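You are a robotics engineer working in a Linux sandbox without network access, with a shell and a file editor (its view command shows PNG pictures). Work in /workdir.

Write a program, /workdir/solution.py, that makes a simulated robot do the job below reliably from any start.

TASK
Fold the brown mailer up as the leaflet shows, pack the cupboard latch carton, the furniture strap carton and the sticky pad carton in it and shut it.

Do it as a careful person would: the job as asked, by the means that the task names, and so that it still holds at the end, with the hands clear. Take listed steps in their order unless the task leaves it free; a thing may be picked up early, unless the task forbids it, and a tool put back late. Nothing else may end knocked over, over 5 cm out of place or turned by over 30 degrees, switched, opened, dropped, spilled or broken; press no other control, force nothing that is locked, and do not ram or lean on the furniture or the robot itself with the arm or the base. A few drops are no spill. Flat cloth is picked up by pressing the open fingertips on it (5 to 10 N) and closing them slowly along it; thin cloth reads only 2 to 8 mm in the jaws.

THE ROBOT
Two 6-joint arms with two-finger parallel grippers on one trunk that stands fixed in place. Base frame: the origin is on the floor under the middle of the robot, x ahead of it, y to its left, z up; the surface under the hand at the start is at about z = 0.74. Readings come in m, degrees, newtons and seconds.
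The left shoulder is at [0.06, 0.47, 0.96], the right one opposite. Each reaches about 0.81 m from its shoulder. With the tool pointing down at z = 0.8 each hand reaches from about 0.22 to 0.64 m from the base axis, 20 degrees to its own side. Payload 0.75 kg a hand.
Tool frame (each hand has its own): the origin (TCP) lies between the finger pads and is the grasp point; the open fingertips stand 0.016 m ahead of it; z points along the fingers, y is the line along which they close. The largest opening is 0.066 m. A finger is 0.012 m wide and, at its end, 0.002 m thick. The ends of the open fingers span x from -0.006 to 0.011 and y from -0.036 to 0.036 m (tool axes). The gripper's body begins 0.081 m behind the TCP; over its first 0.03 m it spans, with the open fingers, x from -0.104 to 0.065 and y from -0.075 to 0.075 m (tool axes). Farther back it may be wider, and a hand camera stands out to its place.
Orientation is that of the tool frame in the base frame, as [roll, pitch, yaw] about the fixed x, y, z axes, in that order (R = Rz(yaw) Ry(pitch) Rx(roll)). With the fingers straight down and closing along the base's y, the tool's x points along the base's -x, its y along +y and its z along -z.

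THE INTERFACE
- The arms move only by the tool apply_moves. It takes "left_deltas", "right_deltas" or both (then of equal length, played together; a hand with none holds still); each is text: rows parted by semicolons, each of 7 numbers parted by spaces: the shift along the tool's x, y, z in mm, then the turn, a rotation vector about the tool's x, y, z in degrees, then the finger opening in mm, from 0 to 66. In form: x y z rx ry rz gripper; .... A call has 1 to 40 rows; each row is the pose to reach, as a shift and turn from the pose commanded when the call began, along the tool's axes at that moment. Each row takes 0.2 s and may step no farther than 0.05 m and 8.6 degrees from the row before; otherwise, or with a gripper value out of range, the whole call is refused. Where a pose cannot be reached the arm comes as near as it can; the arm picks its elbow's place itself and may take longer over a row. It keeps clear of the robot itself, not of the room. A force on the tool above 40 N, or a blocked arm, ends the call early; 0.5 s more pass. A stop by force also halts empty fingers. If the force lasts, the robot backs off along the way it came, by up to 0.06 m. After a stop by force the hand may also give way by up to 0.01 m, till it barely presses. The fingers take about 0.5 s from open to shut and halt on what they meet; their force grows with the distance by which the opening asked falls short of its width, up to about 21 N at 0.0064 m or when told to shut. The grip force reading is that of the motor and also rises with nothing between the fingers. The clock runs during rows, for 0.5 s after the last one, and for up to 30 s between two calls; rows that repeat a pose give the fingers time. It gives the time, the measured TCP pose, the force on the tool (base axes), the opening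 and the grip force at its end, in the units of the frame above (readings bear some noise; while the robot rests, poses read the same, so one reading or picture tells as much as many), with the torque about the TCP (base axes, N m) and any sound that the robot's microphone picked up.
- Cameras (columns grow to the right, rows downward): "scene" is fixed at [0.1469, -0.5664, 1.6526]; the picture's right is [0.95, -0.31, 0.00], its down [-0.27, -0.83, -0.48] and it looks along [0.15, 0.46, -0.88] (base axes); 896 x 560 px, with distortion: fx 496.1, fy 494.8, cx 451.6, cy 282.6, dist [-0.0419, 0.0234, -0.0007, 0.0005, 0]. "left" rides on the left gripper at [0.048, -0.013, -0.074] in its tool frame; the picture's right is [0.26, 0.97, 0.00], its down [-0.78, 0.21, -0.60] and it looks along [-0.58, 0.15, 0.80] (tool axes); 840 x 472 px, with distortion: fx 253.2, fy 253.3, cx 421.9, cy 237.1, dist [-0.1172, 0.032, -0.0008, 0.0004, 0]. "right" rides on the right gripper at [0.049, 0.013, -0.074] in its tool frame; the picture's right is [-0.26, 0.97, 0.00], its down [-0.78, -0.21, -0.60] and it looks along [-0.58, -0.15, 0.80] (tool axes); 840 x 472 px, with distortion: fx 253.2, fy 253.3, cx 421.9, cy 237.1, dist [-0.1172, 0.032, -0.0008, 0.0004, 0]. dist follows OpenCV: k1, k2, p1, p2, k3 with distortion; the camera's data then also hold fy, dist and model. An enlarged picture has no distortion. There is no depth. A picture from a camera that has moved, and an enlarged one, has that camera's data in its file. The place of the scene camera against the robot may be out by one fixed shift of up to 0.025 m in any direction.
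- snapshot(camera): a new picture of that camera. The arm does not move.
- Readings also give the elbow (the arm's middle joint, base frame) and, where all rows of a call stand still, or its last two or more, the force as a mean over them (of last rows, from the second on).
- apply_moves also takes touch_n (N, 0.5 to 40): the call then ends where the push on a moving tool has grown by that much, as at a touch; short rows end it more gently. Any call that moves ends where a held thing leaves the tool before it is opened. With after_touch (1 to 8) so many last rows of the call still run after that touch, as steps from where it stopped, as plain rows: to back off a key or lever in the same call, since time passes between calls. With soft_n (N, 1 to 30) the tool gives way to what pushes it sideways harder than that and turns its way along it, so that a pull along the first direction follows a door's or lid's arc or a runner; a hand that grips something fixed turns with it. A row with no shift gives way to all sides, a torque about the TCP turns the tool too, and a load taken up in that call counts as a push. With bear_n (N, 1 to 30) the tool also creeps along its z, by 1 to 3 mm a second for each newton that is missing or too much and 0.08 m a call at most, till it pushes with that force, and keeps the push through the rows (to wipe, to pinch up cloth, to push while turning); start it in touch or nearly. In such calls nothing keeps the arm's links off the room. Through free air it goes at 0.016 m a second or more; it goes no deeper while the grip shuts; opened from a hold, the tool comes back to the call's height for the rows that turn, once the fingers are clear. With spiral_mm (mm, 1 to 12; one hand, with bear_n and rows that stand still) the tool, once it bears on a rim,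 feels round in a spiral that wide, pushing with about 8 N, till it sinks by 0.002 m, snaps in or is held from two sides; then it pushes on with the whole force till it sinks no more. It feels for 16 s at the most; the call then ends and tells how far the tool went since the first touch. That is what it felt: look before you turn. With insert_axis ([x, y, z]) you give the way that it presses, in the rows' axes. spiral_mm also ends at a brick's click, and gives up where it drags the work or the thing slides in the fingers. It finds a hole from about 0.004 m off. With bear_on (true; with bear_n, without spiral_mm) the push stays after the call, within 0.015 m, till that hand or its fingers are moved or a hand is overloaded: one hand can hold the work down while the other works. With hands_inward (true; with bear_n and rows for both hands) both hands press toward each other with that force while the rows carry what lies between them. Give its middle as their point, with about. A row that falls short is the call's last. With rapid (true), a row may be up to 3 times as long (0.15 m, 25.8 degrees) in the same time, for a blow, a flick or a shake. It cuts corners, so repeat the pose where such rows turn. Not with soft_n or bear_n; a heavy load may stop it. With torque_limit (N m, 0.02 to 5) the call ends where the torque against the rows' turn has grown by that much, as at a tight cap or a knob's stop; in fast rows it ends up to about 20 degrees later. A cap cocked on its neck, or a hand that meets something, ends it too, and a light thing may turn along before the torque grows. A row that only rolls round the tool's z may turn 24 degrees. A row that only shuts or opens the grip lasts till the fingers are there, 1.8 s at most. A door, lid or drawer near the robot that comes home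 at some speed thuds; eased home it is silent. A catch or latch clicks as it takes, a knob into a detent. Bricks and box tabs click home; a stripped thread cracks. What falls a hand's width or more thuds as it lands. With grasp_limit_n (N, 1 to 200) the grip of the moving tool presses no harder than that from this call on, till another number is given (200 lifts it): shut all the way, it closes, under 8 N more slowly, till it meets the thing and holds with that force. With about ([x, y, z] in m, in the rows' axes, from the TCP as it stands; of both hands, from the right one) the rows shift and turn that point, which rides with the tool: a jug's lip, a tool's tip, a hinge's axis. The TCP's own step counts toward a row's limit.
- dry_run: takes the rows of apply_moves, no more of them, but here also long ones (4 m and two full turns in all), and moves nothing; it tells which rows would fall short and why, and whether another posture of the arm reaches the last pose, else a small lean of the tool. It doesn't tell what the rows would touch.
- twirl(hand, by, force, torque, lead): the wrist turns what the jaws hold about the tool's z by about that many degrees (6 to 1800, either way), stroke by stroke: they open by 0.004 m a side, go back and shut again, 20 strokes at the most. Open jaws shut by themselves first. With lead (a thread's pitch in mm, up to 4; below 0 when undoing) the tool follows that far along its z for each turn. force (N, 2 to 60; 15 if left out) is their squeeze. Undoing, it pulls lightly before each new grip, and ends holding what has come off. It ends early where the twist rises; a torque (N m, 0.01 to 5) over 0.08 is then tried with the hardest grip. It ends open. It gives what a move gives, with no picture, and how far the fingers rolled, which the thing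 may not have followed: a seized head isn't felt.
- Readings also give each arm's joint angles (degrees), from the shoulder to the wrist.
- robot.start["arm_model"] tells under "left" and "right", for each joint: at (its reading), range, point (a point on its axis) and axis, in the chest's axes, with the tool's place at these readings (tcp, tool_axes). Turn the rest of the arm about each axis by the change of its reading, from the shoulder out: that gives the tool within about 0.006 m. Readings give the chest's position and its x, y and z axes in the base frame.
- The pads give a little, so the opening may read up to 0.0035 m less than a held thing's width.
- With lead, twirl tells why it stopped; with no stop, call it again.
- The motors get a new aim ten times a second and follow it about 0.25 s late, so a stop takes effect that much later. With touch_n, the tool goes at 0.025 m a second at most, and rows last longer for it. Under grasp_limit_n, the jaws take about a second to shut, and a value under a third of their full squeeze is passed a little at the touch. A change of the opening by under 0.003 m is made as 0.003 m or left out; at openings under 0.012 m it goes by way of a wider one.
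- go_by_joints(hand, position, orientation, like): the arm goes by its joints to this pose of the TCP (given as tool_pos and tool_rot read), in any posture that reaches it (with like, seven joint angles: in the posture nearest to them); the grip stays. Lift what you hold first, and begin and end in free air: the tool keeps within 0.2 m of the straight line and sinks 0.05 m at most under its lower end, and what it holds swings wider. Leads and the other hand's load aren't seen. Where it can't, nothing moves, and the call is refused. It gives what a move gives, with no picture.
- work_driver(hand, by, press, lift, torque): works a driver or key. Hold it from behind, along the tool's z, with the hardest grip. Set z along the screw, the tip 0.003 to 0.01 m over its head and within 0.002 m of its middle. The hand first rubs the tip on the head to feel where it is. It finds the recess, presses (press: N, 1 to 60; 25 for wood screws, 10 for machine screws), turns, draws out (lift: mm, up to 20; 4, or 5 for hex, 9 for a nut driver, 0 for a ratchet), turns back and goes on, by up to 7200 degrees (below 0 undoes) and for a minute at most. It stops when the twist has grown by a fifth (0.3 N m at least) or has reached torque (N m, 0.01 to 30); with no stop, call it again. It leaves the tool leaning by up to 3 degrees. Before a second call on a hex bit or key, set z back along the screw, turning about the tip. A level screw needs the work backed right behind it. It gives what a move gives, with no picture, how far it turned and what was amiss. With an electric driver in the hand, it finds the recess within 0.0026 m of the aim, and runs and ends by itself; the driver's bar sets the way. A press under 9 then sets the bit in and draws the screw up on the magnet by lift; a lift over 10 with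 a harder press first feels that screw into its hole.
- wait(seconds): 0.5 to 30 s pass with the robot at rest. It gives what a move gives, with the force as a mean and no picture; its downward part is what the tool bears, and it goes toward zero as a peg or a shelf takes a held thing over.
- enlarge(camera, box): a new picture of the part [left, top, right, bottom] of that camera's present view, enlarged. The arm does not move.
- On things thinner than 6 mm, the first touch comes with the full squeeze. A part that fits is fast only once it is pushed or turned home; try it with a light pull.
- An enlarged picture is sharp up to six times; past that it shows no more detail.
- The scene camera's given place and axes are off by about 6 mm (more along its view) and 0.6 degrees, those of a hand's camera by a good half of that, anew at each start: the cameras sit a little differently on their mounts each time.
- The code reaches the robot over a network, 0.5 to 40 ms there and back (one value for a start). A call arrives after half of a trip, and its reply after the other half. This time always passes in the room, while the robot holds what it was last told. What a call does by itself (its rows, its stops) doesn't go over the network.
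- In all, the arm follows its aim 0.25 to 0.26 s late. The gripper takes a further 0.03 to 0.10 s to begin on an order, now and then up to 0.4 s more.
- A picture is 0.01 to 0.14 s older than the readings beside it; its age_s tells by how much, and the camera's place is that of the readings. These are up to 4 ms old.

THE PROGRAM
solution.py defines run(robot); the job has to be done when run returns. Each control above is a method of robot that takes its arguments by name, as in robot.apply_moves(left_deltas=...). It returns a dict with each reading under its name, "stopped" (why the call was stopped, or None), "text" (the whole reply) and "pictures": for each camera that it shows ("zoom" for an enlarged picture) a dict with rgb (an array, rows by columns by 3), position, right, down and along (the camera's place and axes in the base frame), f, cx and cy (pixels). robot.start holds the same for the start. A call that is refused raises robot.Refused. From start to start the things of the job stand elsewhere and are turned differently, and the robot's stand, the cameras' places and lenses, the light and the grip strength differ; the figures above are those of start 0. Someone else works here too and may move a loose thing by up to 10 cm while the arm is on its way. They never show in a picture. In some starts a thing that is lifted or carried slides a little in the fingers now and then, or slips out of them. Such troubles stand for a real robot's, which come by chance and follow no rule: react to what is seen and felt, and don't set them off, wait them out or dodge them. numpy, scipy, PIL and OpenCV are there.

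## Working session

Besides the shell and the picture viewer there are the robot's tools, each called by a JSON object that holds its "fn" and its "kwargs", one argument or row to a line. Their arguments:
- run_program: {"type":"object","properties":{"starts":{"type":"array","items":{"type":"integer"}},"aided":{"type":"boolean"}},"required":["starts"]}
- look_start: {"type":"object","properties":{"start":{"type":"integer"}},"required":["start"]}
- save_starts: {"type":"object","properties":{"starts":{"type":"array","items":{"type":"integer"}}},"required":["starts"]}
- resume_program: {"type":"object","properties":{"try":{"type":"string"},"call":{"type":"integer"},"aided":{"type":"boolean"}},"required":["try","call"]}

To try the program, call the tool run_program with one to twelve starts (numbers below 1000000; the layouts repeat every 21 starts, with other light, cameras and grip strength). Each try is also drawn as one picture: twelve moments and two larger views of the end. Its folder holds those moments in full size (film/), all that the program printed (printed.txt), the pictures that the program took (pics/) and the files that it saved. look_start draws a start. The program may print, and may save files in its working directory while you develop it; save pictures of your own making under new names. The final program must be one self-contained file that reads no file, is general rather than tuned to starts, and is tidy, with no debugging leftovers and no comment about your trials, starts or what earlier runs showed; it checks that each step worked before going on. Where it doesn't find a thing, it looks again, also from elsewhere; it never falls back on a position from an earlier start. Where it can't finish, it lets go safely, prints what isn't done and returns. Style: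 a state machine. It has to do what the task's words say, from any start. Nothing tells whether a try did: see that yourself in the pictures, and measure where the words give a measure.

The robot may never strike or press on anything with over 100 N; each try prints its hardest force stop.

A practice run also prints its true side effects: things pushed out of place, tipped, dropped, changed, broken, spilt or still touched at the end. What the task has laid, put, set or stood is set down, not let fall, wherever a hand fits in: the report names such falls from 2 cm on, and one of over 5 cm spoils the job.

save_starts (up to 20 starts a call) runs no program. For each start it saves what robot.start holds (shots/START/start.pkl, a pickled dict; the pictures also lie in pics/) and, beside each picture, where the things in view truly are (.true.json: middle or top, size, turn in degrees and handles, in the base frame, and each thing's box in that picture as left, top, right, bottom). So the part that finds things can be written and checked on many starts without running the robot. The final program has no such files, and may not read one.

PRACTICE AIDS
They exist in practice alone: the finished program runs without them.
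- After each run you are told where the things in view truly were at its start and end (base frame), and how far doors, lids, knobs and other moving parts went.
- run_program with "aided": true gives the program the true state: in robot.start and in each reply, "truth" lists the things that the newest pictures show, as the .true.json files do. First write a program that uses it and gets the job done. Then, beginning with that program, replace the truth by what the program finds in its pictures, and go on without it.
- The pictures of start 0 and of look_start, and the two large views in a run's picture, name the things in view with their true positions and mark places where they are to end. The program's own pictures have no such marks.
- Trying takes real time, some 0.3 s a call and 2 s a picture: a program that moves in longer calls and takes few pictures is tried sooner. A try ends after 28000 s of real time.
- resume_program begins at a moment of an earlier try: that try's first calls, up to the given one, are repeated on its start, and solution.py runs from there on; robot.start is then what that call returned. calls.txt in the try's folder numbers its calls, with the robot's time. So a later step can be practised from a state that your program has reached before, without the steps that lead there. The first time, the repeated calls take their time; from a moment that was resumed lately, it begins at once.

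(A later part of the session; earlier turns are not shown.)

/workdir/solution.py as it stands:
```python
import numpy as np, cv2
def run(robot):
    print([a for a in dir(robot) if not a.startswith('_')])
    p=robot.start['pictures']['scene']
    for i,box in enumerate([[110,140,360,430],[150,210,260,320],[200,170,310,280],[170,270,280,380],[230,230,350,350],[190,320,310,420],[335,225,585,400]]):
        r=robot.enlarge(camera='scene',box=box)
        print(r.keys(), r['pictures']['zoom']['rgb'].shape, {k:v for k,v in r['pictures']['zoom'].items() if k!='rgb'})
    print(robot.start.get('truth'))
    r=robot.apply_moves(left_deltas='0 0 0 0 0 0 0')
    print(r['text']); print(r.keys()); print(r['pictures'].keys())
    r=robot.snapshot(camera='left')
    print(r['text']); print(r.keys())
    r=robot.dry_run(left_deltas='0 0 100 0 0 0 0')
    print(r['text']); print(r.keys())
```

View /workdir/v/a.png

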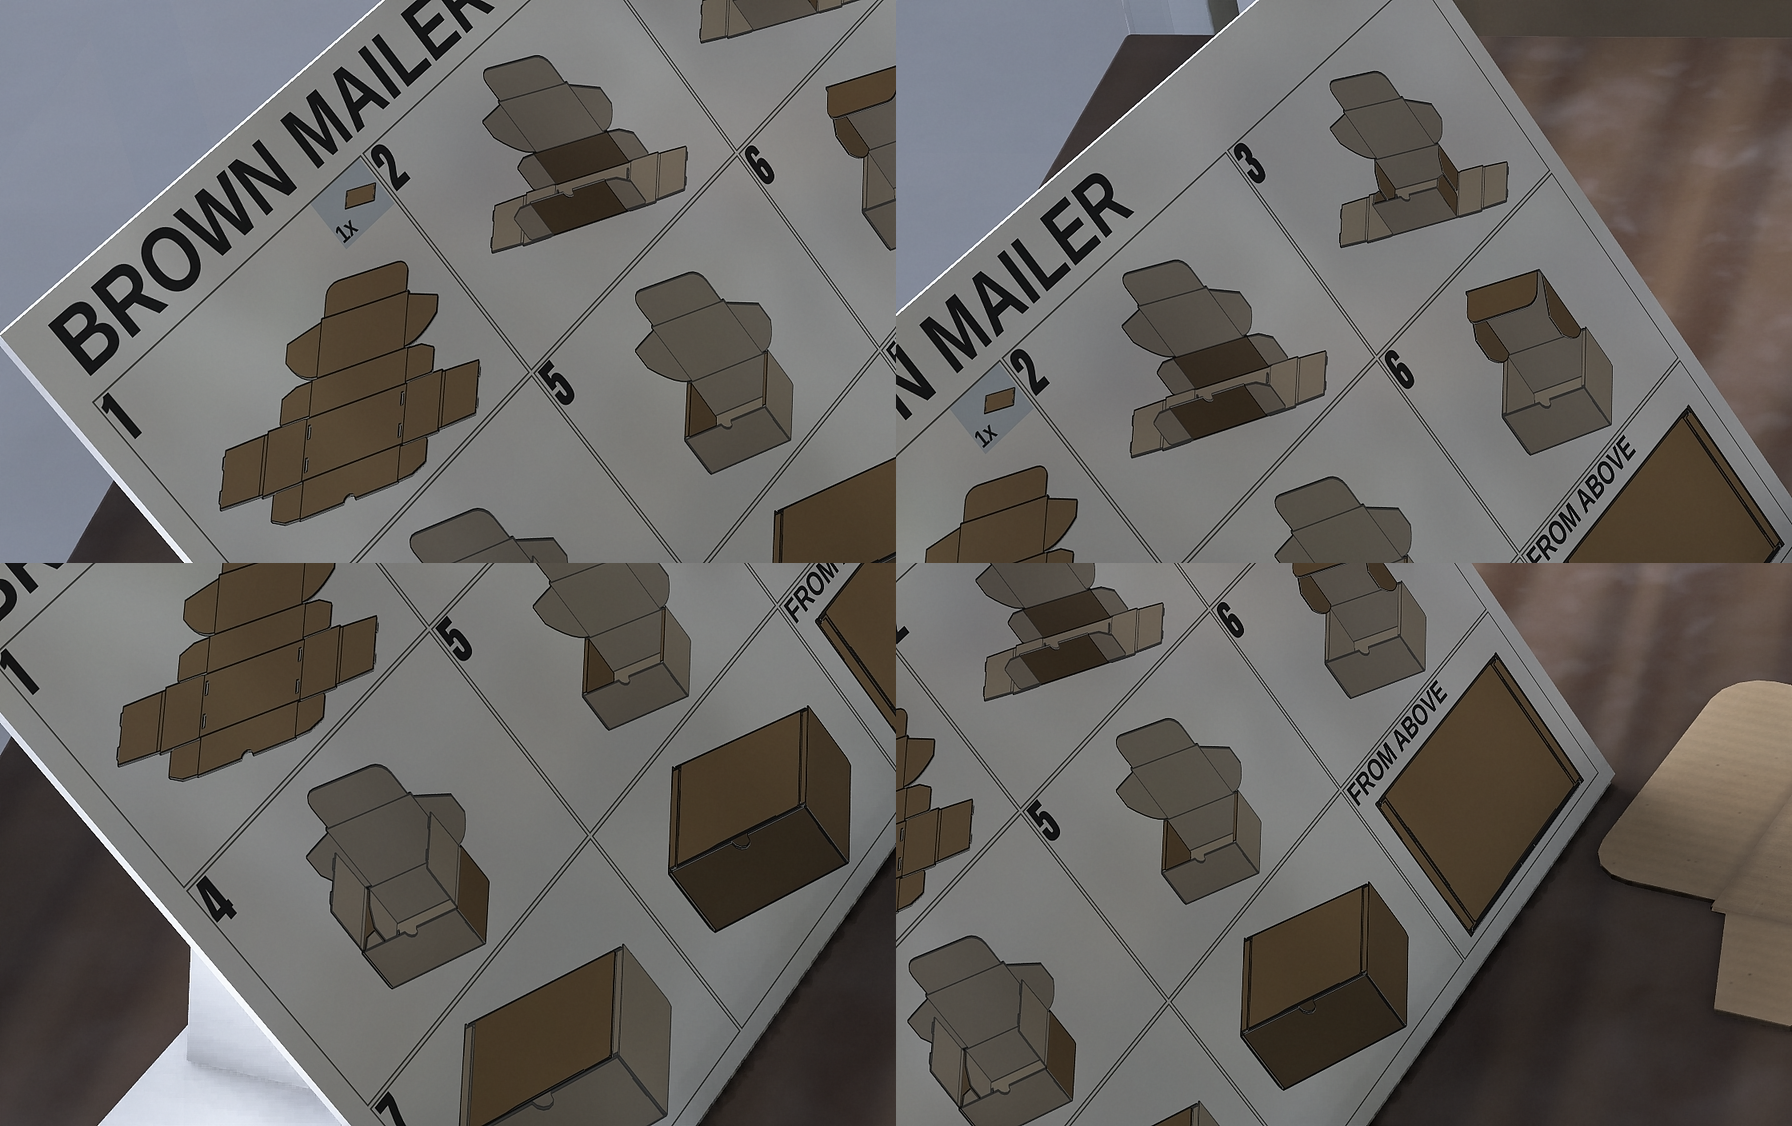

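View /workdir/runs/002_start2/pics/007_zoom.png

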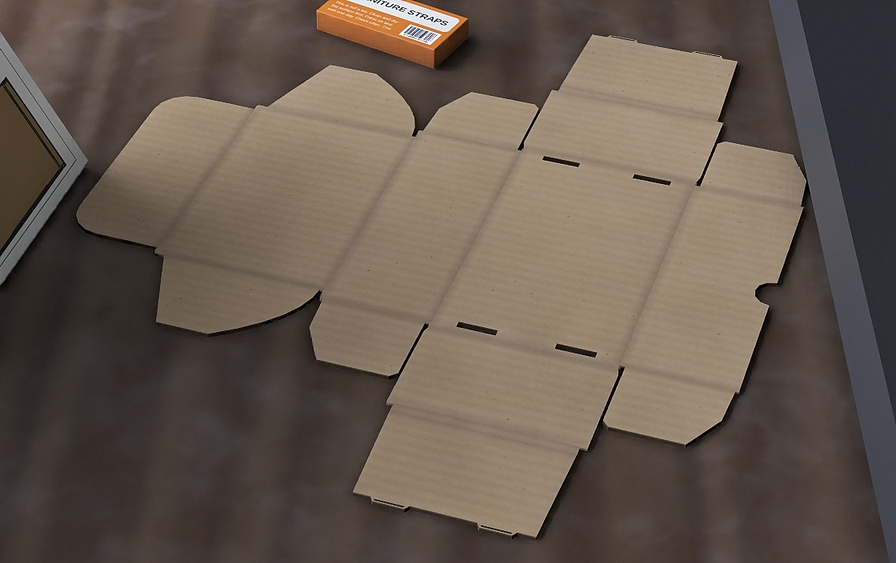

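View /workdir/runs/002_start2/film.png

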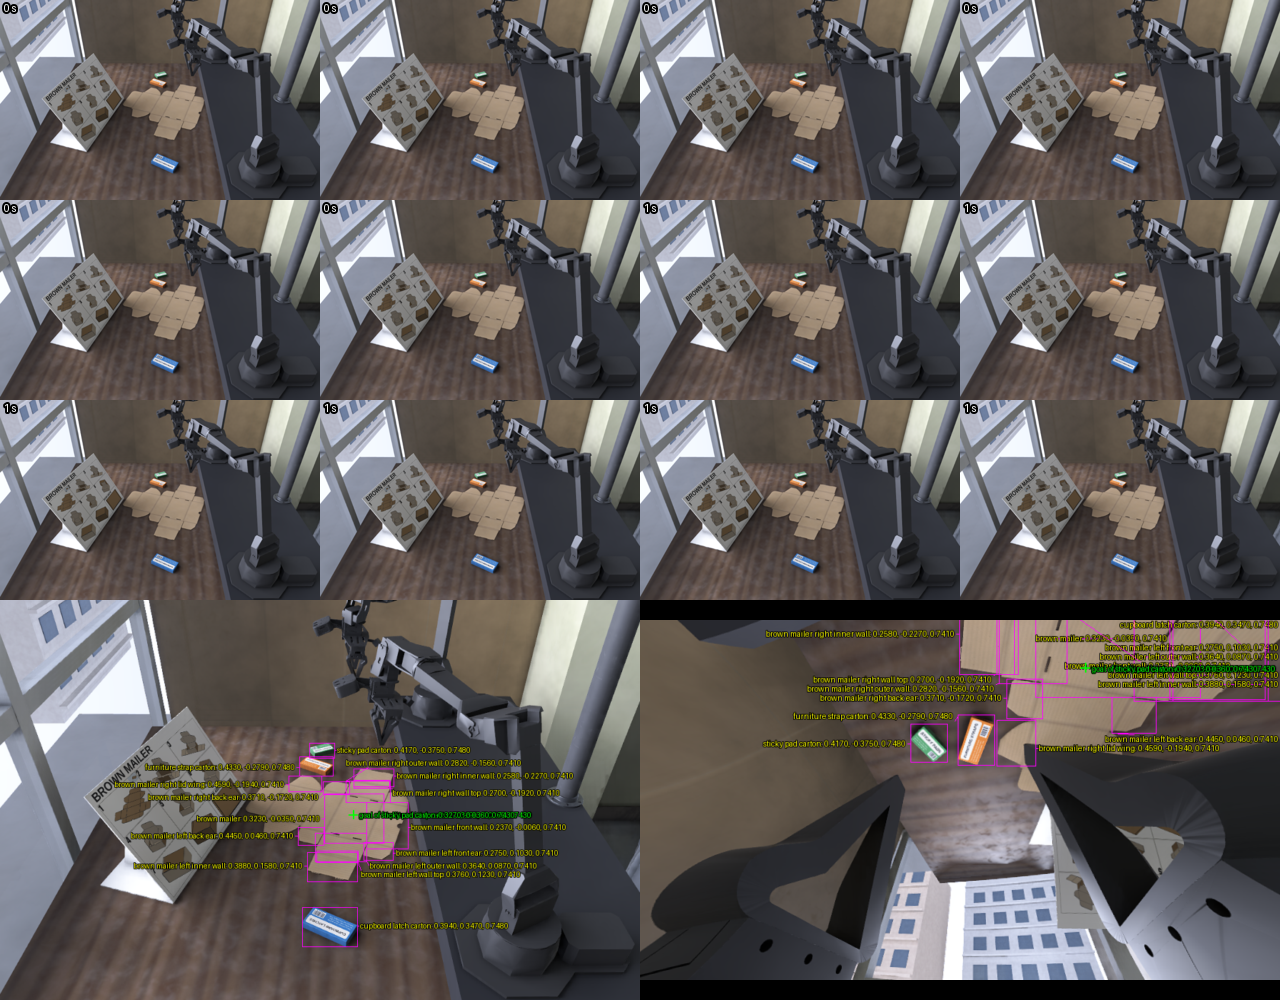

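```bash
cd /workdir; python3 - <<'E'
import json,numpy as np
from scipy.optimize import least_squares
obs=[];P0=[]
for s in range(20):
    T={}
    for c in ['scene','left','right']:
        for t in json.load(open(f'shots/{s}/pics/000_{c}.true.json'))['things']:
            T[t['name']]=t
    m=T['brown mailer']; P0.append([m['centre'][0],m['centre'][1],np.radians(m['yaw']+90)])
    for n,t in T.items():
        if n.startswith('brown'):
            for k in ('centre','pivot','top'):
                if k in t: obs.append((s,n[13:]+':'+k,t[k]))
            if 'handles' in t: obs.append((s,n[13:]+':h',t['handles'][0]))
names=sorted({o[1] for o in obs}); P0=np.array(P0)
def res(x):
    P=x[:60].reshape(20,3);L=x[60:].reshape(-1,2);r=[]
    for s,n,p in obs:
        l=L[names.index(n)];c,si=np.cos(P[s,2]),np.sin(P[s,2])
        r+=[P[s,0]+c*l[0]-si*l[1]-p[0],P[s,1]+si*l[0]+c*l[1]-p[1]]
    r+=list(10*L[names.index(':centre')]); r+=[10*(L[names.index('lid:centre')][1]-L[names.index('front wall:centre')][1])]
    return np.array(r)
x=least_squares(res,np.r_[P0.ravel(),np.zeros(2*len(names))]).x
for n,l in zip(names,x[60:].reshape(-1,2)): print(n,np.round(l*1000,1),sum(o[1]==n for o in obs), np.mean([o[2][2] for o in obs if o[1]==n]).round(4))
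np.save('poses.npy',x[:60].reshape(20,3))
print(np.round(x[:60].reshape(20,3)*[1,1,57.3],3))
E
```

```text
:centre [ 0. -0.] 20 0.741
back wall:centre [91.3  0.2] 17 0.741
back wall:pivot [56.6  0.1] 17 0.741
front wall:centre [-90.8  -0. ] 11 0.741
front wall:pivot [-56.5   0.1] 11 0.741
inside:top [4.1 0.1] 20 0.743
left back ear:centre [ 89.6 115.2] 19 0.741
left back ear:h [ 85.8 134.4] 19 0.741
left back ear:pivot [91.8 90. ] 19 0.741
left front ear:centre [-89.6 115.2] 15 0.741
left front ear:h [-85.7 134.5] 15 0.741
left front ear:pivot [-91.7  90. ] 15 0.741
left inner wall:centre [  0.  203.2] 18 0.741
left inner wall:h [2.000e-01 2.295e+02] 18 0.741
left inner wall:pivot [  0.2 169.2] 18 0.741
left lid wing:centre [180.5 107.7] 14 0.741
left lid wing:h [191.2 134.1] 14 0.741
left lid wing:pivot [178.9  81.9] 14 0.741
left outer wall:centre [1.000e-01 1.281e+02] 20 0.741
left outer wall:pivot [-0.  93.4] 20 0.741
left wall top:centre [1.00e-01 1.66e+02] 19 0.741
left wall top:pivot [  0.2 162.3] 19 0.741
lid:centre [180.5  -0. ] 11 0.741
lid:pivot [125.8  -0. ] 11 0.741
right back ear:centre [  89.6 -115.1] 12 0.741
right back ear:h [  85.7 -134.4] 12 0.741
right back ear:pivot [ 91.7 -89.9] 12 0.741
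right front ear:centre [ -89.7 -115.3] 6 0.7412
right front ear:h [ -85.8 -134.5] 6 0.7412
right front ear:pivot [-91.6 -90.2] 6 0.7412
right inner wall:centre [-2.00e-01 -2.03e+02] 16 0.741
right inner wall:h [  -0.  -229.3] 16 0.741
right inner wall:pivot [   0. -169.] 16 0.741
right lid wing:centre [ 180.2 -107.6] 8 0.741
right lid wing:h [ 191.1 -134.1] 8 0.741
right lid wing:pivot [178.9 -82. ] 8 0.741
right outer wall:centre [  -0.  -127.9] 15 0.741
right outer wall:pivot [ -0.  -93.4] 15 0.7411
right wall top:centre [ 1.000e-01 -1.659e+02] 18 0.741
right wall top:pivot [  -0.  -162.1] 18 0.741
tuck flap:centre [2.659e+02 2.000e-01] 1 0.741
tuck flap:h [288.7   0.4] 1 0.741
tuck flap:pivot [235.3   0.3] 1 0.741
[[ 3.0100e-01 -7.5000e-02  1.4826e+01]
 [ 2.6400e-01 -1.9000e-02 -1.1584e+01]
 [ 3.2300e-01 -3.5000e-02 -1.8631e+01]
 [ 3.4100e-01 -2.5000e-02 -2.6258e+01]
 [ 2.7300e-01 -1.1200e-01 -1.0138e+01]
 [ 3.1300e-01  4.1000e-02 -3.8214e+01]
 [ 3.0100e-01 -1.5000e-01  7.6650e+00]
 [ 2.8500e-01 -1.3700e-01  1.4559e+01]
 [ 3.1100e-01  5.0000e-02  4.7170e+00]
 [ 3.0900e-01  1.8000e-02  1.8510e+01]
 [ 2.9100e-01 -8.2000e-02  2.8215e+01]
 [ 2.5100e-01  1.5000e-02  2.0707e+01]
 [ 3.2400e-01 -5.9000e-02  2.9529e+01]
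 [ 3.2400e-01  9.8000e-02 -2.6005e+01]
 [ 3.3700e-01  7.0000e-03  2.6890e+01]
 [ 3.2400e-01 -8.6000e-02 -3.4296e+01]
 [ 3.1400e-01 -8.8000e-02 -2.5720e+01]
 [ 3.5700e-01 -1.5000e-02  3.0625e+01]
 [ 2.9400e-01  2.4000e-02  9.5980e+00]
 [ 3.2800e-01 -9.5000e-02  2.9735e+01]]
```

```bash
mkdir -p /workdir/dev; cd /workdir; cat > dev/kin.py <<'E'
import numpy as np, pickle
from scipy.spatial.transform import Rotation as Rot
AM=pickle.load(open('/workdir/shots/0/start.pkl','rb'))['arm_model']
CH=np.array([0,0,0.96])
def fk(side,q,am=AM,pts=False):
    m=am[side]; R=np.eye(3); t=np.zeros(3); P=[]
    for i in range(7):
        a=np.array(m['axis'][i]); p=np.array(m['point'][i])
        P.append(R@p+t+CH)
        if i==2: continue
        Ri=Rot.from_rotvec(a/np.linalg.norm(a)*np.radians(q[i]-m['at'][i])).as_matrix()
        t=t+R@(p-Ri@p); R=R@Ri
    T=np.array(m['tool_axes']).T
    if pts: return P
    return R@np.array(m['tcp'])+t+CH, R@T
if __name__=='__main__':
    np.set_printoptions(precision=4,suppress=True)
    for s in ('left','right'):
        q=[0,0,0,90,0,0,0]
        print(fk(s,q)); print(np.array(fk(s,q,pts=True)))
        d=pickle.load(open('/workdir/shots/2/start.pkl','rb'))
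        p,R=fk(s,d[s+'_joint angles']); print(p,d[s+'_tool_pos'],Rot.from_matrix(R).as_euler('xyz',degrees=True),d[s+'_tool_rot'])
E
python3 dev/kin.py
cat > dev/camlib.py <<'E'
import numpy as np, cv2, json
def load(path):
    c=json.load(open(path.replace('.png','.json'))); c['rgb']=cv2.imread(path)[:,:,::-1].copy(); return c
def project(c,P):
    P=np.asarray(P,float); R=np.array([c['right'],c['down'],c['along']])
    q=(P-np.array(c['position']))@R.T
    x=q[...,0]/q[...,2]; y=q[...,1]/q[...,2]
    if c.get('dist') is not None:
        k1,k2,p1,p2,k3=c['dist']; r2=x*x+y*y; f=1+k1*r2+k2*r2**2+k3*r2**3
        x,y=x*f+2*p1*x*y+p2*(r2+2*x*x), y*f+p1*(r2+2*y*y)+2*p2*x*y
    return np.stack([c['f']*x+c['cx'],c.get('fy',c['f'])*y+c['cy']],-1)
E
python3 - <<'E'
import sys; sys.path.insert(0,'dev')
from camlib import *
c=load('runs/002_start2/pics/007_zoom.png')
x0,y0,th=np.load('poses.npy')[2]
s=3
U,V=np.meshgrid(np.arange(-150*s,320*s)/s,np.arange(260*s,-260*s,-1)/s)
P=np.stack([x0+(np.cos(th)*U-np.sin(th)*V)/1000,y0+(np.sin(th)*U+np.cos(th)*V)/1000,0*U+0.743],-1)
m=project(c,P).astype(np.float32)
im=cv2.remap(c['rgb'],m[...,0],m[...,1],cv2.INTER_CUBIC)
cv2.imwrite('v/a.png',im[:,:,::-1])
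E
```

```text
(array([0.6193, 0.47  , 1.2601]), array([[ 0.0009, -0.0001,  1.    ],
       [-0.0006,  1.    ,  0.0001],
       [-1.    , -0.0007,  0.0009]]))
[[0.06   0.47   0.9119]
 [0.06   0.47   0.96  ]
 [0.06   0.47   0.96  ]
 [0.1196 0.47   1.26  ]
 [0.3196 0.47   1.26  ]
 [0.4195 0.47   1.26  ]
 [0.5243 0.47   1.26  ]]
[0.2774 0.079  1.0531] [0.2779, 0.079, 1.0529] [179.2665  -0.4753 179.7418] [179.2, -0.5, 179.7]
(array([ 0.6193, -0.47  ,  1.2601]), array([[ 0.0007, -0.0001,  1.    ],
       [ 0.0009,  1.    ,  0.0001],
       [-1.    ,  0.0009,  0.0007]]))
[[ 0.06   -0.47    0.912 ]
 [ 0.06   -0.47    0.96  ]
 [ 0.06   -0.47    0.96  ]
 [ 0.1195 -0.47    1.26  ]
 [ 0.3195 -0.47    1.26  ]
 [ 0.4196 -0.47    1.26  ]
 [ 0.5243 -0.4699  1.26  ]]
[ 0.3246 -0.2628  1.0689] [0.3245, -0.263, 1.0685] [-179.6493   -0.5784 -179.9433] [-179.6, -0.7, -179.9]
```

View /workdir/v/a.png

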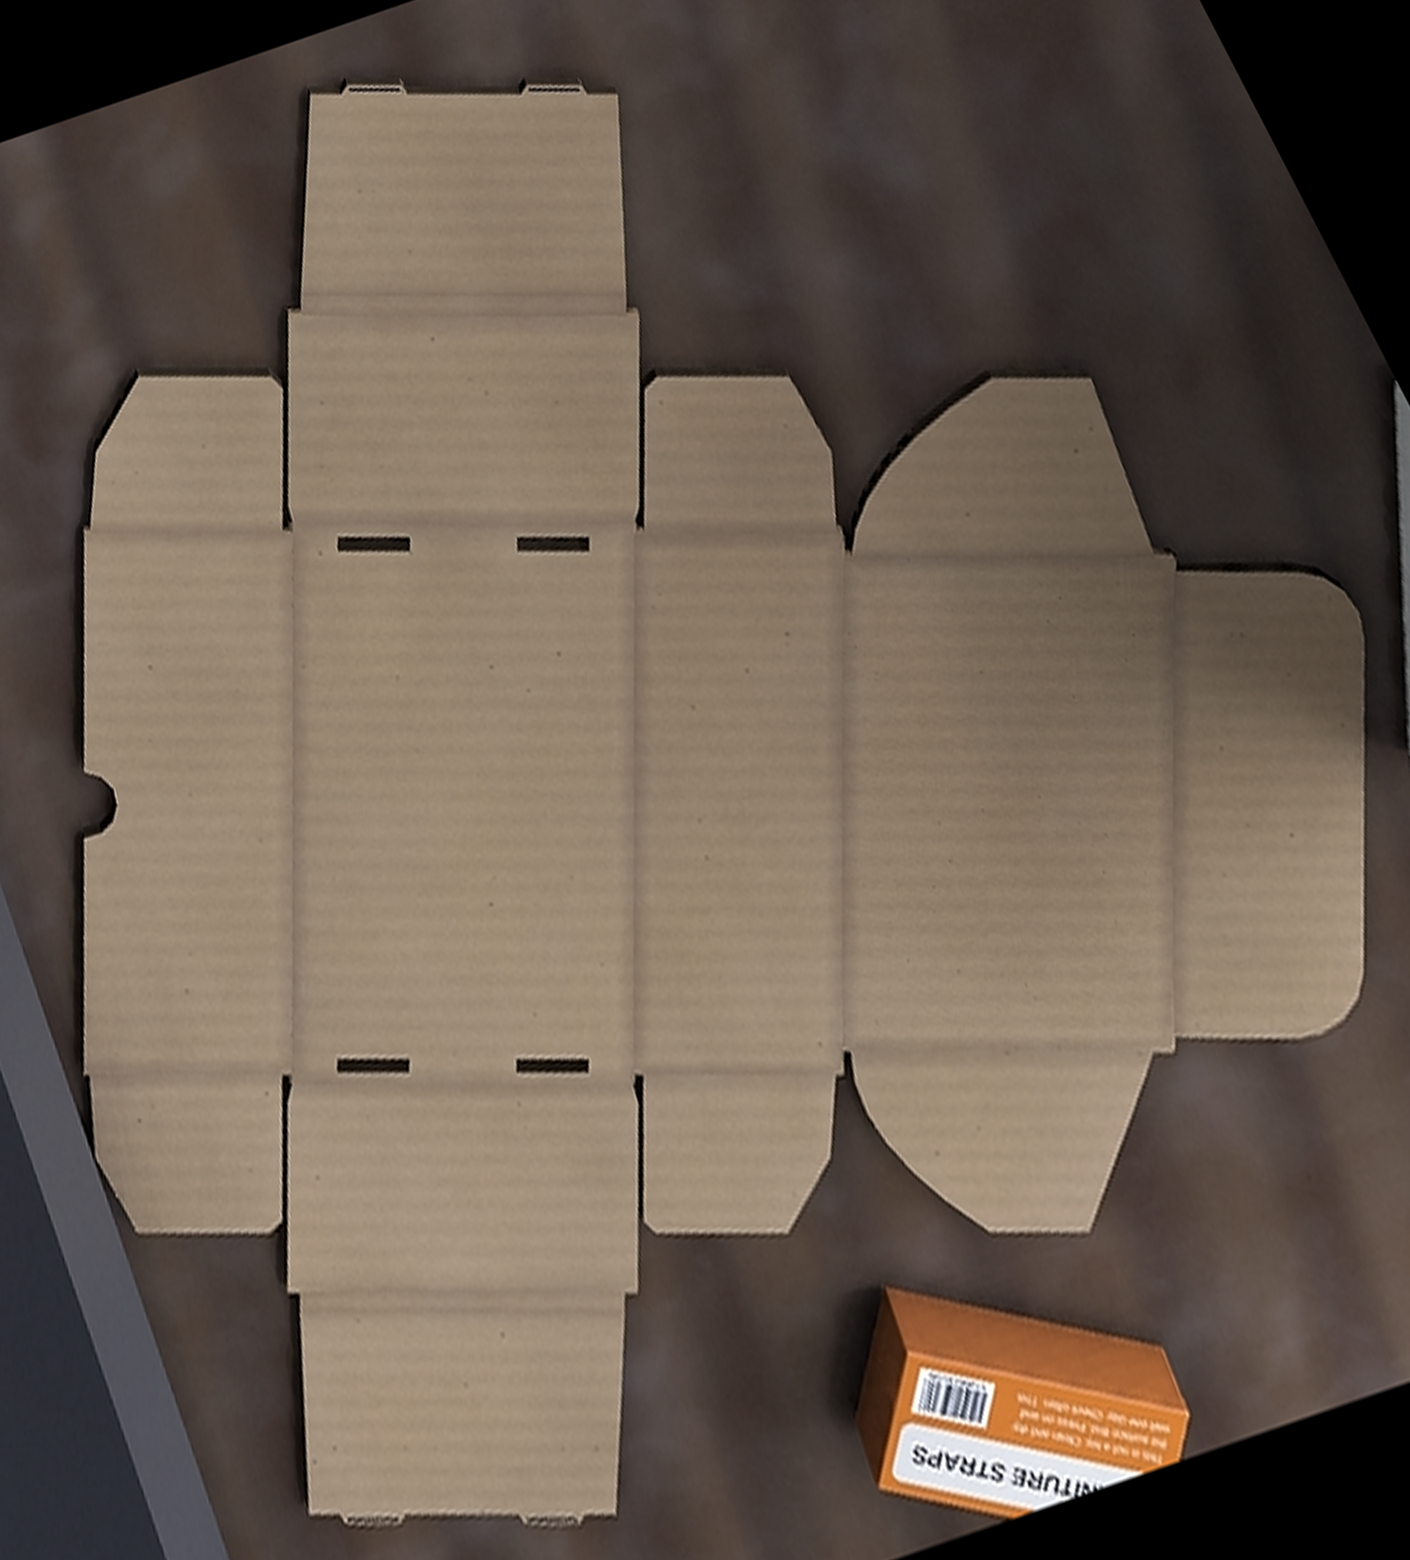

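```bash
cd /workdir; python3 - <<'E'
import pickle,numpy as np,cv2
ims=[]
for s in range(8,20):
    d=pickle.load(open(f'shots/{s}/start.pkl','rb'))
    im=cv2.resize(d['pictures']['scene']['rgb'],(560,350),interpolation=cv2.INTER_AREA); cv2.putText(im,str(s),(5,25),0,0.8,(255,255,0),2); ims.append(im)
cv2.imwrite('v/a.png',np.vstack([np.hstack(ims[k:k+3]) for k in range(0,12,3)])[:,:,::-1])
for s in range(20):
    d=pickle.load(open(f'shots/{s}/start.pkl','rb')); p=d['pictures']
    print(s,p['scene']['position'],p['scene']['along'],p['scene']['f'],p['left']['f'],p['left']['dist'][:2],d['left_tool_pos'],d['right_tool_pos'],d['chest position'])
E
```

```text
0 [ 0.1469 -0.5664  1.6526] [ 0.1488  0.4559 -0.8775] 496.1 253.2 [-0.1172  0.032 ] [0.3491, 0.0435, 0.9686] [0.3847, -0.3799, 0.9705] [-0.0001, -0.0001, 0.9599]
1 [ 0.0825 -0.2667  1.745 ] [ 0.2539  0.3185 -0.9133] 533.6 253.2 [-0.1172  0.032 ] [0.3402, 0.0927, 1.0443] [0.3647, -0.2028, 1.0431] [-0.0001, 0.0, 0.9602]
2 [0.4059 1.052  1.6142] [ 0.0055 -0.8    -0.6   ] 719.3 253.2 [-0.1172  0.032 ] [0.2779, 0.079, 1.0529] [0.3245, -0.263, 1.0685] [-0.0001, 0.0001, 0.96]
3 [0.2751 0.7339 1.4744] [ 0.129  -0.7155 -0.6866] 545.9 253.2 [-0.1172  0.032 ] [0.3415, 0.0878, 1.0167] [0.3659, -0.2006, 1.0159] [-0.0, -0.0, 0.9601]
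4 [0.0876 0.7517 1.4071] [ 0.2541 -0.7575 -0.6014] 571.7 253.2 [-0.1172  0.032 ] [0.2866, -0.0102, 0.9436] [0.454, -0.373, 0.9889] [-0.0, -0.0, 0.96]
5 [-0.1793  0.8688  1.5568] [ 0.4324 -0.6823 -0.5895] 719.3 253.2 [-0.1172  0.032 ] [0.2773, 0.0816, 1.0588] [0.4323, -0.252, 0.9679] [0.0, 0.0001, 0.9599]
6 [-0.166   0.5776  1.8549] [ 0.4167 -0.4735 -0.776 ] 719.3 253.2 [-0.1172  0.032 ] [0.2871, -0.0104, 0.9434] [0.3664, -0.3232, 1.0616] [0.0002, 0.0, 0.9602]
7 [0.0888 0.9458 1.647 ] [ 0.1713 -0.7538 -0.6343] 719.3 253.2 [-0.1172  0.032 ] [0.2865, -0.0166, 0.964] [0.2593, -0.3601, 1.0453] [0.0, 0.0001, 0.9599]
8 [ 0.1414 -0.3749  2.0587] [ 0.2155  0.3081 -0.9266] 699.8 253.2 [-0.1172  0.032 ] [0.3234, 0.1425, 1.0115] [0.3285, -0.1269, 1.0031] [0.0002, -0.0001, 0.9601]
9 [0.1713 0.9244 1.7519] [ 0.233  -0.6775 -0.6976] 719.3 253.2 [-0.1172  0.032 ] [0.3326, 0.1181, 1.0203] [0.3852, -0.2401, 1.0307] [-0.0001, -0.0001, 0.96]
10 [0.2413 0.6842 1.5659] [ 0.09   -0.6731 -0.734 ] 535.8 253.2 [-0.1172  0.032 ] [0.2885, 0.0025, 1.0499] [0.3719, -0.3492, 0.9932] [0.0002, 0.0001, 0.96]
11 [0.3709 0.7667 1.3575] [-0.0097 -0.7837 -0.6211] 586.4 253.2 [-0.1172  0.032 ] [0.3256, 0.1357, 1.0478] [0.39, -0.2276, 1.0353] [0.0, 0.0, 0.9598]
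12 [0.2046 1.099  1.5096] [ 0.1086 -0.8371 -0.5362] 719.3 253.2 [-0.1172  0.032 ] [0.3484, 0.0518, 1.0317] [0.4204, -0.3683, 1.008] [0.0001, 0.0001, 0.9599]
13 [0.1477 0.0038 1.8015] [ 0.236   0.0864 -0.9679] 653.2 253.2 [-0.1172  0.032 ] [0.4535, 0.2565, 0.9657] [0.3303, -0.1228, 1.0053] [-0.0001, 0.0001, 0.96]
14 [0.2198 0.7707 1.4699] [ 0.1757 -0.7052 -0.6869] 667.9 253.2 [-0.1172  0.032 ] [0.3473, 0.0591, 1.0358] [0.3601, -0.3031, 1.036] [0.0, 0.0, 0.9599]
15 [-0.9897  1.2165  2.0498] [ 0.6167 -0.595  -0.5154] 719.3 253.2 [-0.1172  0.032 ] [0.3482, 0.0535, 0.9996] [0.3957, -0.3663, 1.0741] [-0.0, 0.0001, 0.96]
16 [ 0.0543 -0.5246  1.5803] [ 0.3293  0.5344 -0.7784] 527.6 253.2 [-0.1172  0.032 ] [0.2875, 0.013, 1.0375] [0.3953, -0.3715, 1.0088] [-0.0001, -0.0001, 0.96]
17 [-0.1618  0.4596  1.8627] [ 0.4421 -0.3899 -0.8078] 719.3 253.2 [-0.1172  0.032 ] [0.3296, 0.1267, 1.0455] [0.3185, -0.1524, 1.0457] [0.0001, 0.0, 0.9601]
18 [-0.0947 -0.6545  1.9126] [ 0.2943  0.4485 -0.844 ] 718.9 253.2 [-0.1172  0.032 ] [0.3427, 0.0809, 1.0325] [0.3715, -0.1897, 1.0264] [0.0001, -0.0001, 0.96]
19 [-0.0459 -0.5143  1.5168] [ 0.4047  0.5566 -0.7255] 719.3 253.2 [-0.1172  0.032 ] [0.352, 0.0189, 1.0102] [0.43, -0.3803, 0.9795] [0.0001, 0.0001, 0.96]
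```

View /workdir/v/a.png

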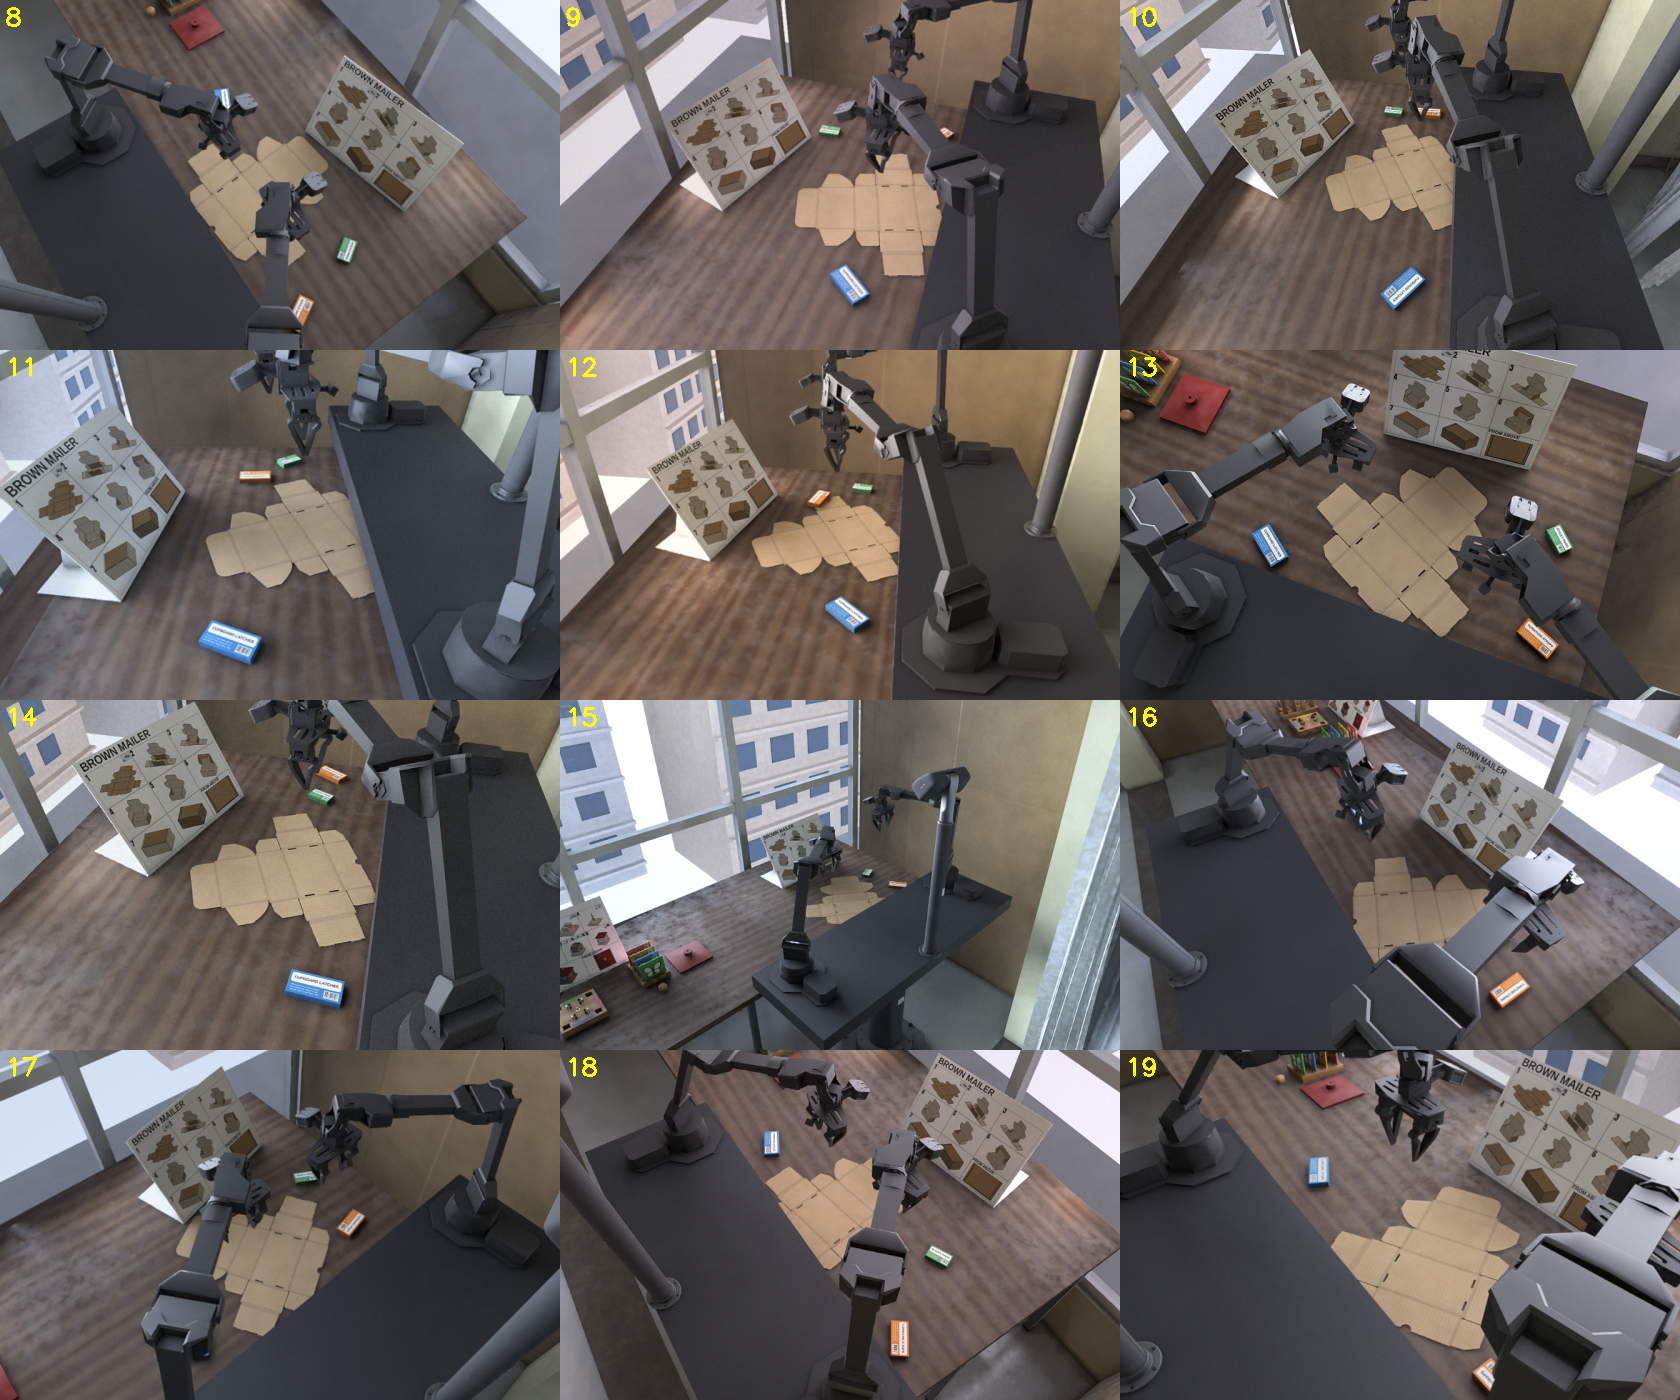

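```bash
cd /workdir; cat > dev/base0.py <<'E'
import numpy as np, cv2, pickle, time
from scipy.spatial.transform import Rotation as Rot
np.set_printoptions(precision=4,suppress=True,linewidth=160)
def rv(v): return Rot.from_rotvec(np.radians(np.asarray(v,float))).as_matrix()
def rpy(a): return Rot.from_euler('xyz',a,degrees=True).as_matrix()
def logR(R): return np.degrees(Rot.from_matrix(R).as_rotvec())
DOWN=np.diag([-1.,1,-1])
def project(c,P):
    P=np.asarray(P,float); R=np.array([c['right'],c['down'],c['along']])
    q=(P-np.array(c['position']))@R.T
    x=q[...,0]/q[...,2]; y=q[...,1]/q[...,2]
    if c.get('dist') is not None:
        k1,k2,p1,p2,k3=c['dist']; r2=x*x+y*y; f=1+k1*r2+k2*r2**2+k3*r2**3
        x,y=x*f+2*p1*x*y+p2*(r2+2*x*x), y*f+p1*(r2+2*y*y)+2*p2*x*y
    return np.stack([c['f']*x+c['cx'],c.get('fy',c['f'])*y+c['cy']],-1)
class Bot:
    def __init__(s,robot):
        s.r=robot; s.last=robot.start; s.cmd={}; s.grip={}; s.log=[]
        for h in ('left','right'):
            s.cmd[h]=s.read(h); s.grip[h]=s.last[h+'_gripper_width']*1000
        s.scene=robot.start['pictures'].get('scene')
    def read(s,h): return np.array(s.last[h+'_tool_pos']),rpy(s.last[h+'_tool_rot'])
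    def rows(s,h,way,speed,turn):
        p,R=s.cmd[h]; g=s.grip[h]; out=[]
        for w in way:
            p1=p if w[0] is None else np.array(w[0],float); R1=R if w[1] is None else w[1]; g=w[2] if len(w)>2 and w[2] is not None else g
            d=logR(R.T@R1); n=int(max(1,np.ceil(np.linalg.norm(p1-p)/speed-1e-6),np.ceil(np.linalg.norm(d)/turn-1e-6)))
            for i in range(1,n+1): out.append((p+(p1-p)*i/n,R@rv(d*i/n),g))
            p,R=p1,R1
        return out
    def move(s,left=None,right=None,speed=0.03,turn=8,**kw):
        rows={h:s.rows(h,w,speed,turn) for h,w in (('left',left),('right',right)) if w is not None}
        n=max(len(r) for r in rows.values())
        for r in rows.values(): r+=[r[-1]]*(n-len(r))
        for k in range(0,n,40):
            a={}
            for h,r in rows.items():
                p,R=s.cmd[h]
                a[h+'_deltas']=';'.join(' '.join('%.3f'%x for x in [*(R.T@(q-p)*1000),*logR(R.T@Q),min(66,max(0,g))]) for q,Q,g in r[k:k+40])
            s.last=s.r.apply_moves(**a,**kw)
            for h,r in rows.items():
                q,Q,g=r[k:k+40][-1]; s.cmd[h]=(q,Q); s.grip[h]=g
            if s.last['stopped']:
                print('STOP',s.last['stopped'])
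                for h in rows: s.cmd[h]=s.read(h)
                break
        return s.last
    def rep(s,h,tag=''):
        p,R=s.read(h); c,C=s.cmd[h]
        print(tag,h,'t',s.last['t'],'pos',p,'err mm',np.round((p-c)*1000,1),'deg',np.round(logR(R@C.T),1),'F',s.last[h+'_wrist_force'],'w',s.last[h+'_gripper_width'],'q',s.last[h+'_joint angles'])
    def keep(s,tag,pic,**kw):
        s.log.append(dict(tag=tag,pic=pic,read={k:v for k,v in s.last.items() if k not in('pictures',)},cmd=dict(s.cmd),**kw))
    def snap(s,cam,tag=''):
        r=s.r.snapshot(camera=cam); pic=r['pictures'][cam]; s.truth=r.get('truth'); s.keep(tag,pic,cam=cam,truth=s.truth)
        if cam=='scene': s.scene=pic
        return pic
    def zoom(s,P,size,tag=''):
        if s.scene is None: s.snap('scene')
        c=project(s.scene,P); d=np.linalg.norm(np.array(P)-s.scene['position']); w=size/d*s.scene['f']/2
        r=s.r.enlarge(camera='scene',box=[int(x) for x in (c[0]-w,c[1]-w*.625,c[0]+w,c[1]+w*.625)]); s.truth=r.get('truth')
        s.keep(tag,r['pictures']['zoom'],cam='zoom',truth=s.truth); return r['pictures']['zoom']
    def save(s): pickle.dump(s.log,open('log.pkl','wb'))
E
cat > dev/e1.py <<'E'
def run(robot):
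    b=Bot(robot)
    P=np.array([0.36,0.2,0.84])
    for yaw in (0,-90,-180):
        for g in (0,66):
            b.move(left=[(P,rv([0,0,yaw])@DOWN,g),(None,None),(None,None)]); b.rep('left')
            b.zoom(b.read('left')[0]+[0,0,0.03],0.2)
            if yaw==0: b.snap('left')
        b.zoom(b.read('left')[0]+[0,0,0.08],0.45)
    b.save()
E
cat dev/base0.py dev/e1.py > solution.py
```

```text
(no output)
```

{"fn": "run_program", "kwargs": {
  "starts": [11]
}}

```text
start 11: the program ran to its end; ended at 15 s after 17 calls; force stops 0; side effects: none; picture: runs/003_start11/film.png
truly, at the start (base frame, m): brown mailer middle [0.251, 0.015, 0.741], turned -69.0 degrees; cupboard latch carton middle [0.46, 0.358, 0.748], turned 158.0 degrees; brown mailer inside top [0.255, 0.017, 0.743], turned -69.0 degrees; furniture strap carton middle [0.441, -0.23, 0.748], turned 2.0 degrees; sticky pad carton middle [0.332, -0.329, 0.748], turned 31.0 degrees; brown mailer right inner wall middle [0.323, -0.175, 0.741], turned to 0.0 degrees (shut 90.0, open 0.0); brown mailer left back ear middle [0.294, 0.155, 0.741], turned to 0.0 degrees (shut 90.0, open 0.0); brown mailer left lid wing middle [0.382, 0.18, 0.741], turned to 0.0 degrees (shut 90.0, open 0.0); brown mailer right wall top middle [0.31, -0.14, 0.741], turned to 0.0 degrees (shut 90.0, open 0.0); brown mailer back wall middle [0.337, 0.048, 0.741], turned to -0.0 degrees (shut 90.0, open 0.0); brown mailer lid middle [0.42, 0.079, 0.741], turned to -0.0 degrees (shut 90.0, open 0.0); brown mailer left outer wall middle [0.206, 0.135, 0.741], turned to -0.0 degrees (shut 90.0, open 0.0); brown mailer left wall top middle [0.193, 0.171, 0.741], turned to 0.0 degrees (shut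 90.0, open 0.0); brown mailer right outer wall middle [0.296, -0.104, 0.741], turned to -0.0 degrees (shut 90.0, open 0.0); brown mailer right back ear middle [0.376, -0.061, 0.741], turned to 0.0 degrees (shut 90.0, open 0.0); brown mailer left inner wall middle [0.179, 0.205, 0.741], turned to 0.0 degrees (shut 90.0, open 0.0)
truly, at the end (base frame, m): brown mailer middle [0.251, 0.015, 0.741], turned -69.0 degrees; cupboard latch carton middle [0.46, 0.358, 0.748], turned 158.0 degrees; brown mailer inside top [0.255, 0.017, 0.743], turned -69.0 degrees; furniture strap carton middle [0.441, -0.23, 0.748], turned 2.0 degrees; sticky pad carton middle [0.332, -0.329, 0.748], turned 31.0 degrees; brown mailer left lid wing middle [0.382, 0.18, 0.741], turned to 0.0 degrees (shut 90.0, open 0.0); brown mailer left back ear middle [0.294, 0.155, 0.741], turned to 0.0 degrees (shut 90.0, open 0.0); brown mailer lid middle [0.42, 0.079, 0.741], turned to -0.0 degrees (shut 90.0, open 0.0); brown mailer back wall middle [0.337, 0.048, 0.741], turned to -0.0 degrees (shut 90.0, open 0.0); brown mailer tuck flap middle [0.5, 0.11, 0.741], turned to -0.0 degrees (shut 90.0, open 0.0); brown mailer left outer wall middle [0.206, 0.135, 0.741], turned to -0.0 degrees (shut 90.0, open 0.0); brown mailer left wall top middle [0.193, 0.171, 0.741], turned to 0.0 degrees (shut 90.0, open 0.0); brown mailer left inner wall middle [0.179, 0.205, 0.741], turned to 0.0 degrees (shut 90.0, open 0.0); brown mailer right lid wing middle [0.458, -0.022, 0.741], turned to 0.0 degrees (shut 90.0, open 0.0); brown mailer right back ear middle [0.376, -0.061, 0.741], turned to 0.0 degrees (shut 90.0, open 0.0); brown mailer right inner wall middle [0.323, -0.175, 0.741], turned to 0.0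 degrees (shut 90.0, open 0.0)
truly, parts that move: brown mailer right inner wall turns from 90 (shut) to 0 (open) degrees: 0 at the start, 0 to 0 on the way, 0 at the end; brown mailer left back ear turns from 90 (shut) to 0 (open) degrees: 0 at the start, 0 to 0 on the way, 0 at the end; brown mailer left lid wing turns from 90 (shut) to 0 (open) degrees: 0 at the start, 0 to 0 on the way, 0 at the end; brown mailer right wall top turns from 90 (shut) to 0 (open) degrees: 0 at the start, 0 to 0 on the way, 0 at the end; brown mailer back wall turns from 90 (shut) to 0 (open) degrees: -0 at the start, -0 to -0 on the way, -0 at the end; brown mailer lid turns from 90 (shut) to 0 (open) degrees: -0 at the start, -0 to -0 on the way, -0 at the end; brown mailer left outer wall turns from 90 (shut) to 0 (open) degrees: -0 at the start, -0 to -0 on the way, -0 at the end; brown mailer left wall top turns from 90 (shut) to 0 (open) degrees: 0 at the start, 0 to 0 on the way, 0 at the end
 left t 2.6 pos [0.3618 0.1965 0.8445] err mm [ 1.8 -3.5  4.5] deg [-0.5 -0.3 -0.1] F [1.0, -1.2, 2.2] w 0.0 q [42.1, 20.8, 0.0, 105.0, 0.3, 53.7, 41.8]
 left t 4.2 pos [0.3609 0.1972 0.8429] err mm [ 0.9 -2.8  2.9] deg [-0.5 -0.3 -0.2] F [0.0, -0.9, 0.0] w 0.066 q [42.1, 20.8, 0.0, 105.3, 0.3, 53.3, 41.7]
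 left t 7.7 pos [0.3596 0.1988 0.8416] err mm [-0.4 -1.2  1.6] deg [-0.4  0.1 -0. ] F [-1.0, 0.6, -0.3] w 0.0 q [42.0, 20.8, 0.0, 105.6, 0.4, 53.4, -48.3]
 left t 9.3 pos [0.3595 0.1994 0.8415] err mm [-0.5 -0.6  1.5] deg [-0.1  0.1 -0. ] F [-1.3, 2.1, -0.2] w 0.066 q [42.0, 20.8, 0.0, 105.6, 0.2, 53.6, -48.1]
 left t 12.8 pos [0.3608 0.1989 0.8418] err mm [ 0.8 -1.1  1.8] deg [-0.2 -0.2  0.3] F [0.8, -0.9, 0.1] w 0.0 q [42.0, 20.8, 0.0, 105.5, 0.0, 53.4, -137.8]
 left t 14.4 pos [0.3598 0.1986 0.8419] err mm [-0.2 -1.4  1.9] deg [-0.3  0.2  0.2] F [1.2, -0.3, -0.9] w 0.0654 q [42.0, 20.8, 0.0, 105.5, 0.4, 53.5, -138.1]
```

```bash
cd /workdir; ls runs/003_start11 runs/003_start11/pics; cat > dev/mont.py <<'E'
import sys,cv2,numpy as np
def mont(ims,cols,w=None,out='/workdir/v/a.png'):
    w=w or min(ims[0].shape[1],1792//cols); h=int(w*0.628); T=[]
    for im in ims:
        s=min(w/im.shape[1],h/im.shape[0]); r=cv2.resize(im,None,fx=s,fy=s,interpolation=cv2.INTER_AREA if s<1 else cv2.INTER_CUBIC)[:h,:w]
        t=np.zeros((h,w,3),np.uint8); t[:r.shape[0],:r.shape[1]]=r; T.append(t)
    while len(T)%cols: T.append(0*T[0])
    cv2.imwrite(out,np.vstack([np.hstack(T[i:i+cols]) for i in range(0,len(T),cols)]))
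if __name__=='__main__':
    ims=[]
    for f in sys.argv[2:]:
        im=cv2.imread(f); im=(255*(im/255.)**0.75).astype(np.uint8); cv2.putText(im,f.split('/')[-1][:-4],(5,25),0,0.8,(0,255,255),2); ims.append(im)
    mont(ims,int(sys.argv[1]))
E
cd runs/003_start11/pics; python3 /workdir/dev/mont.py 3 *zoom.png
```

```text
runs/003_start11:
calls.txt
film
film.png
log.pkl
pics
printed.txt
solution.py

runs/003_start11/pics:
000_left.json
000_left.png
000_right.json
000_right.png
000_scene.json
000_scene.png
002_zoom.json
002_zoom.png
003_left.json
003_left.png
005_zoom.json
005_zoom.png
006_left.json
006_left.png
007_zoom.json
007_zoom.png
010_zoom.json
010_zoom.png
012_zoom.json
012_zoom.png
013_zoom.json
013_zoom.png
016_zoom.json
016_zoom.png
018_zoom.json
018_zoom.png
019_zoom.json
019_zoom.png
```

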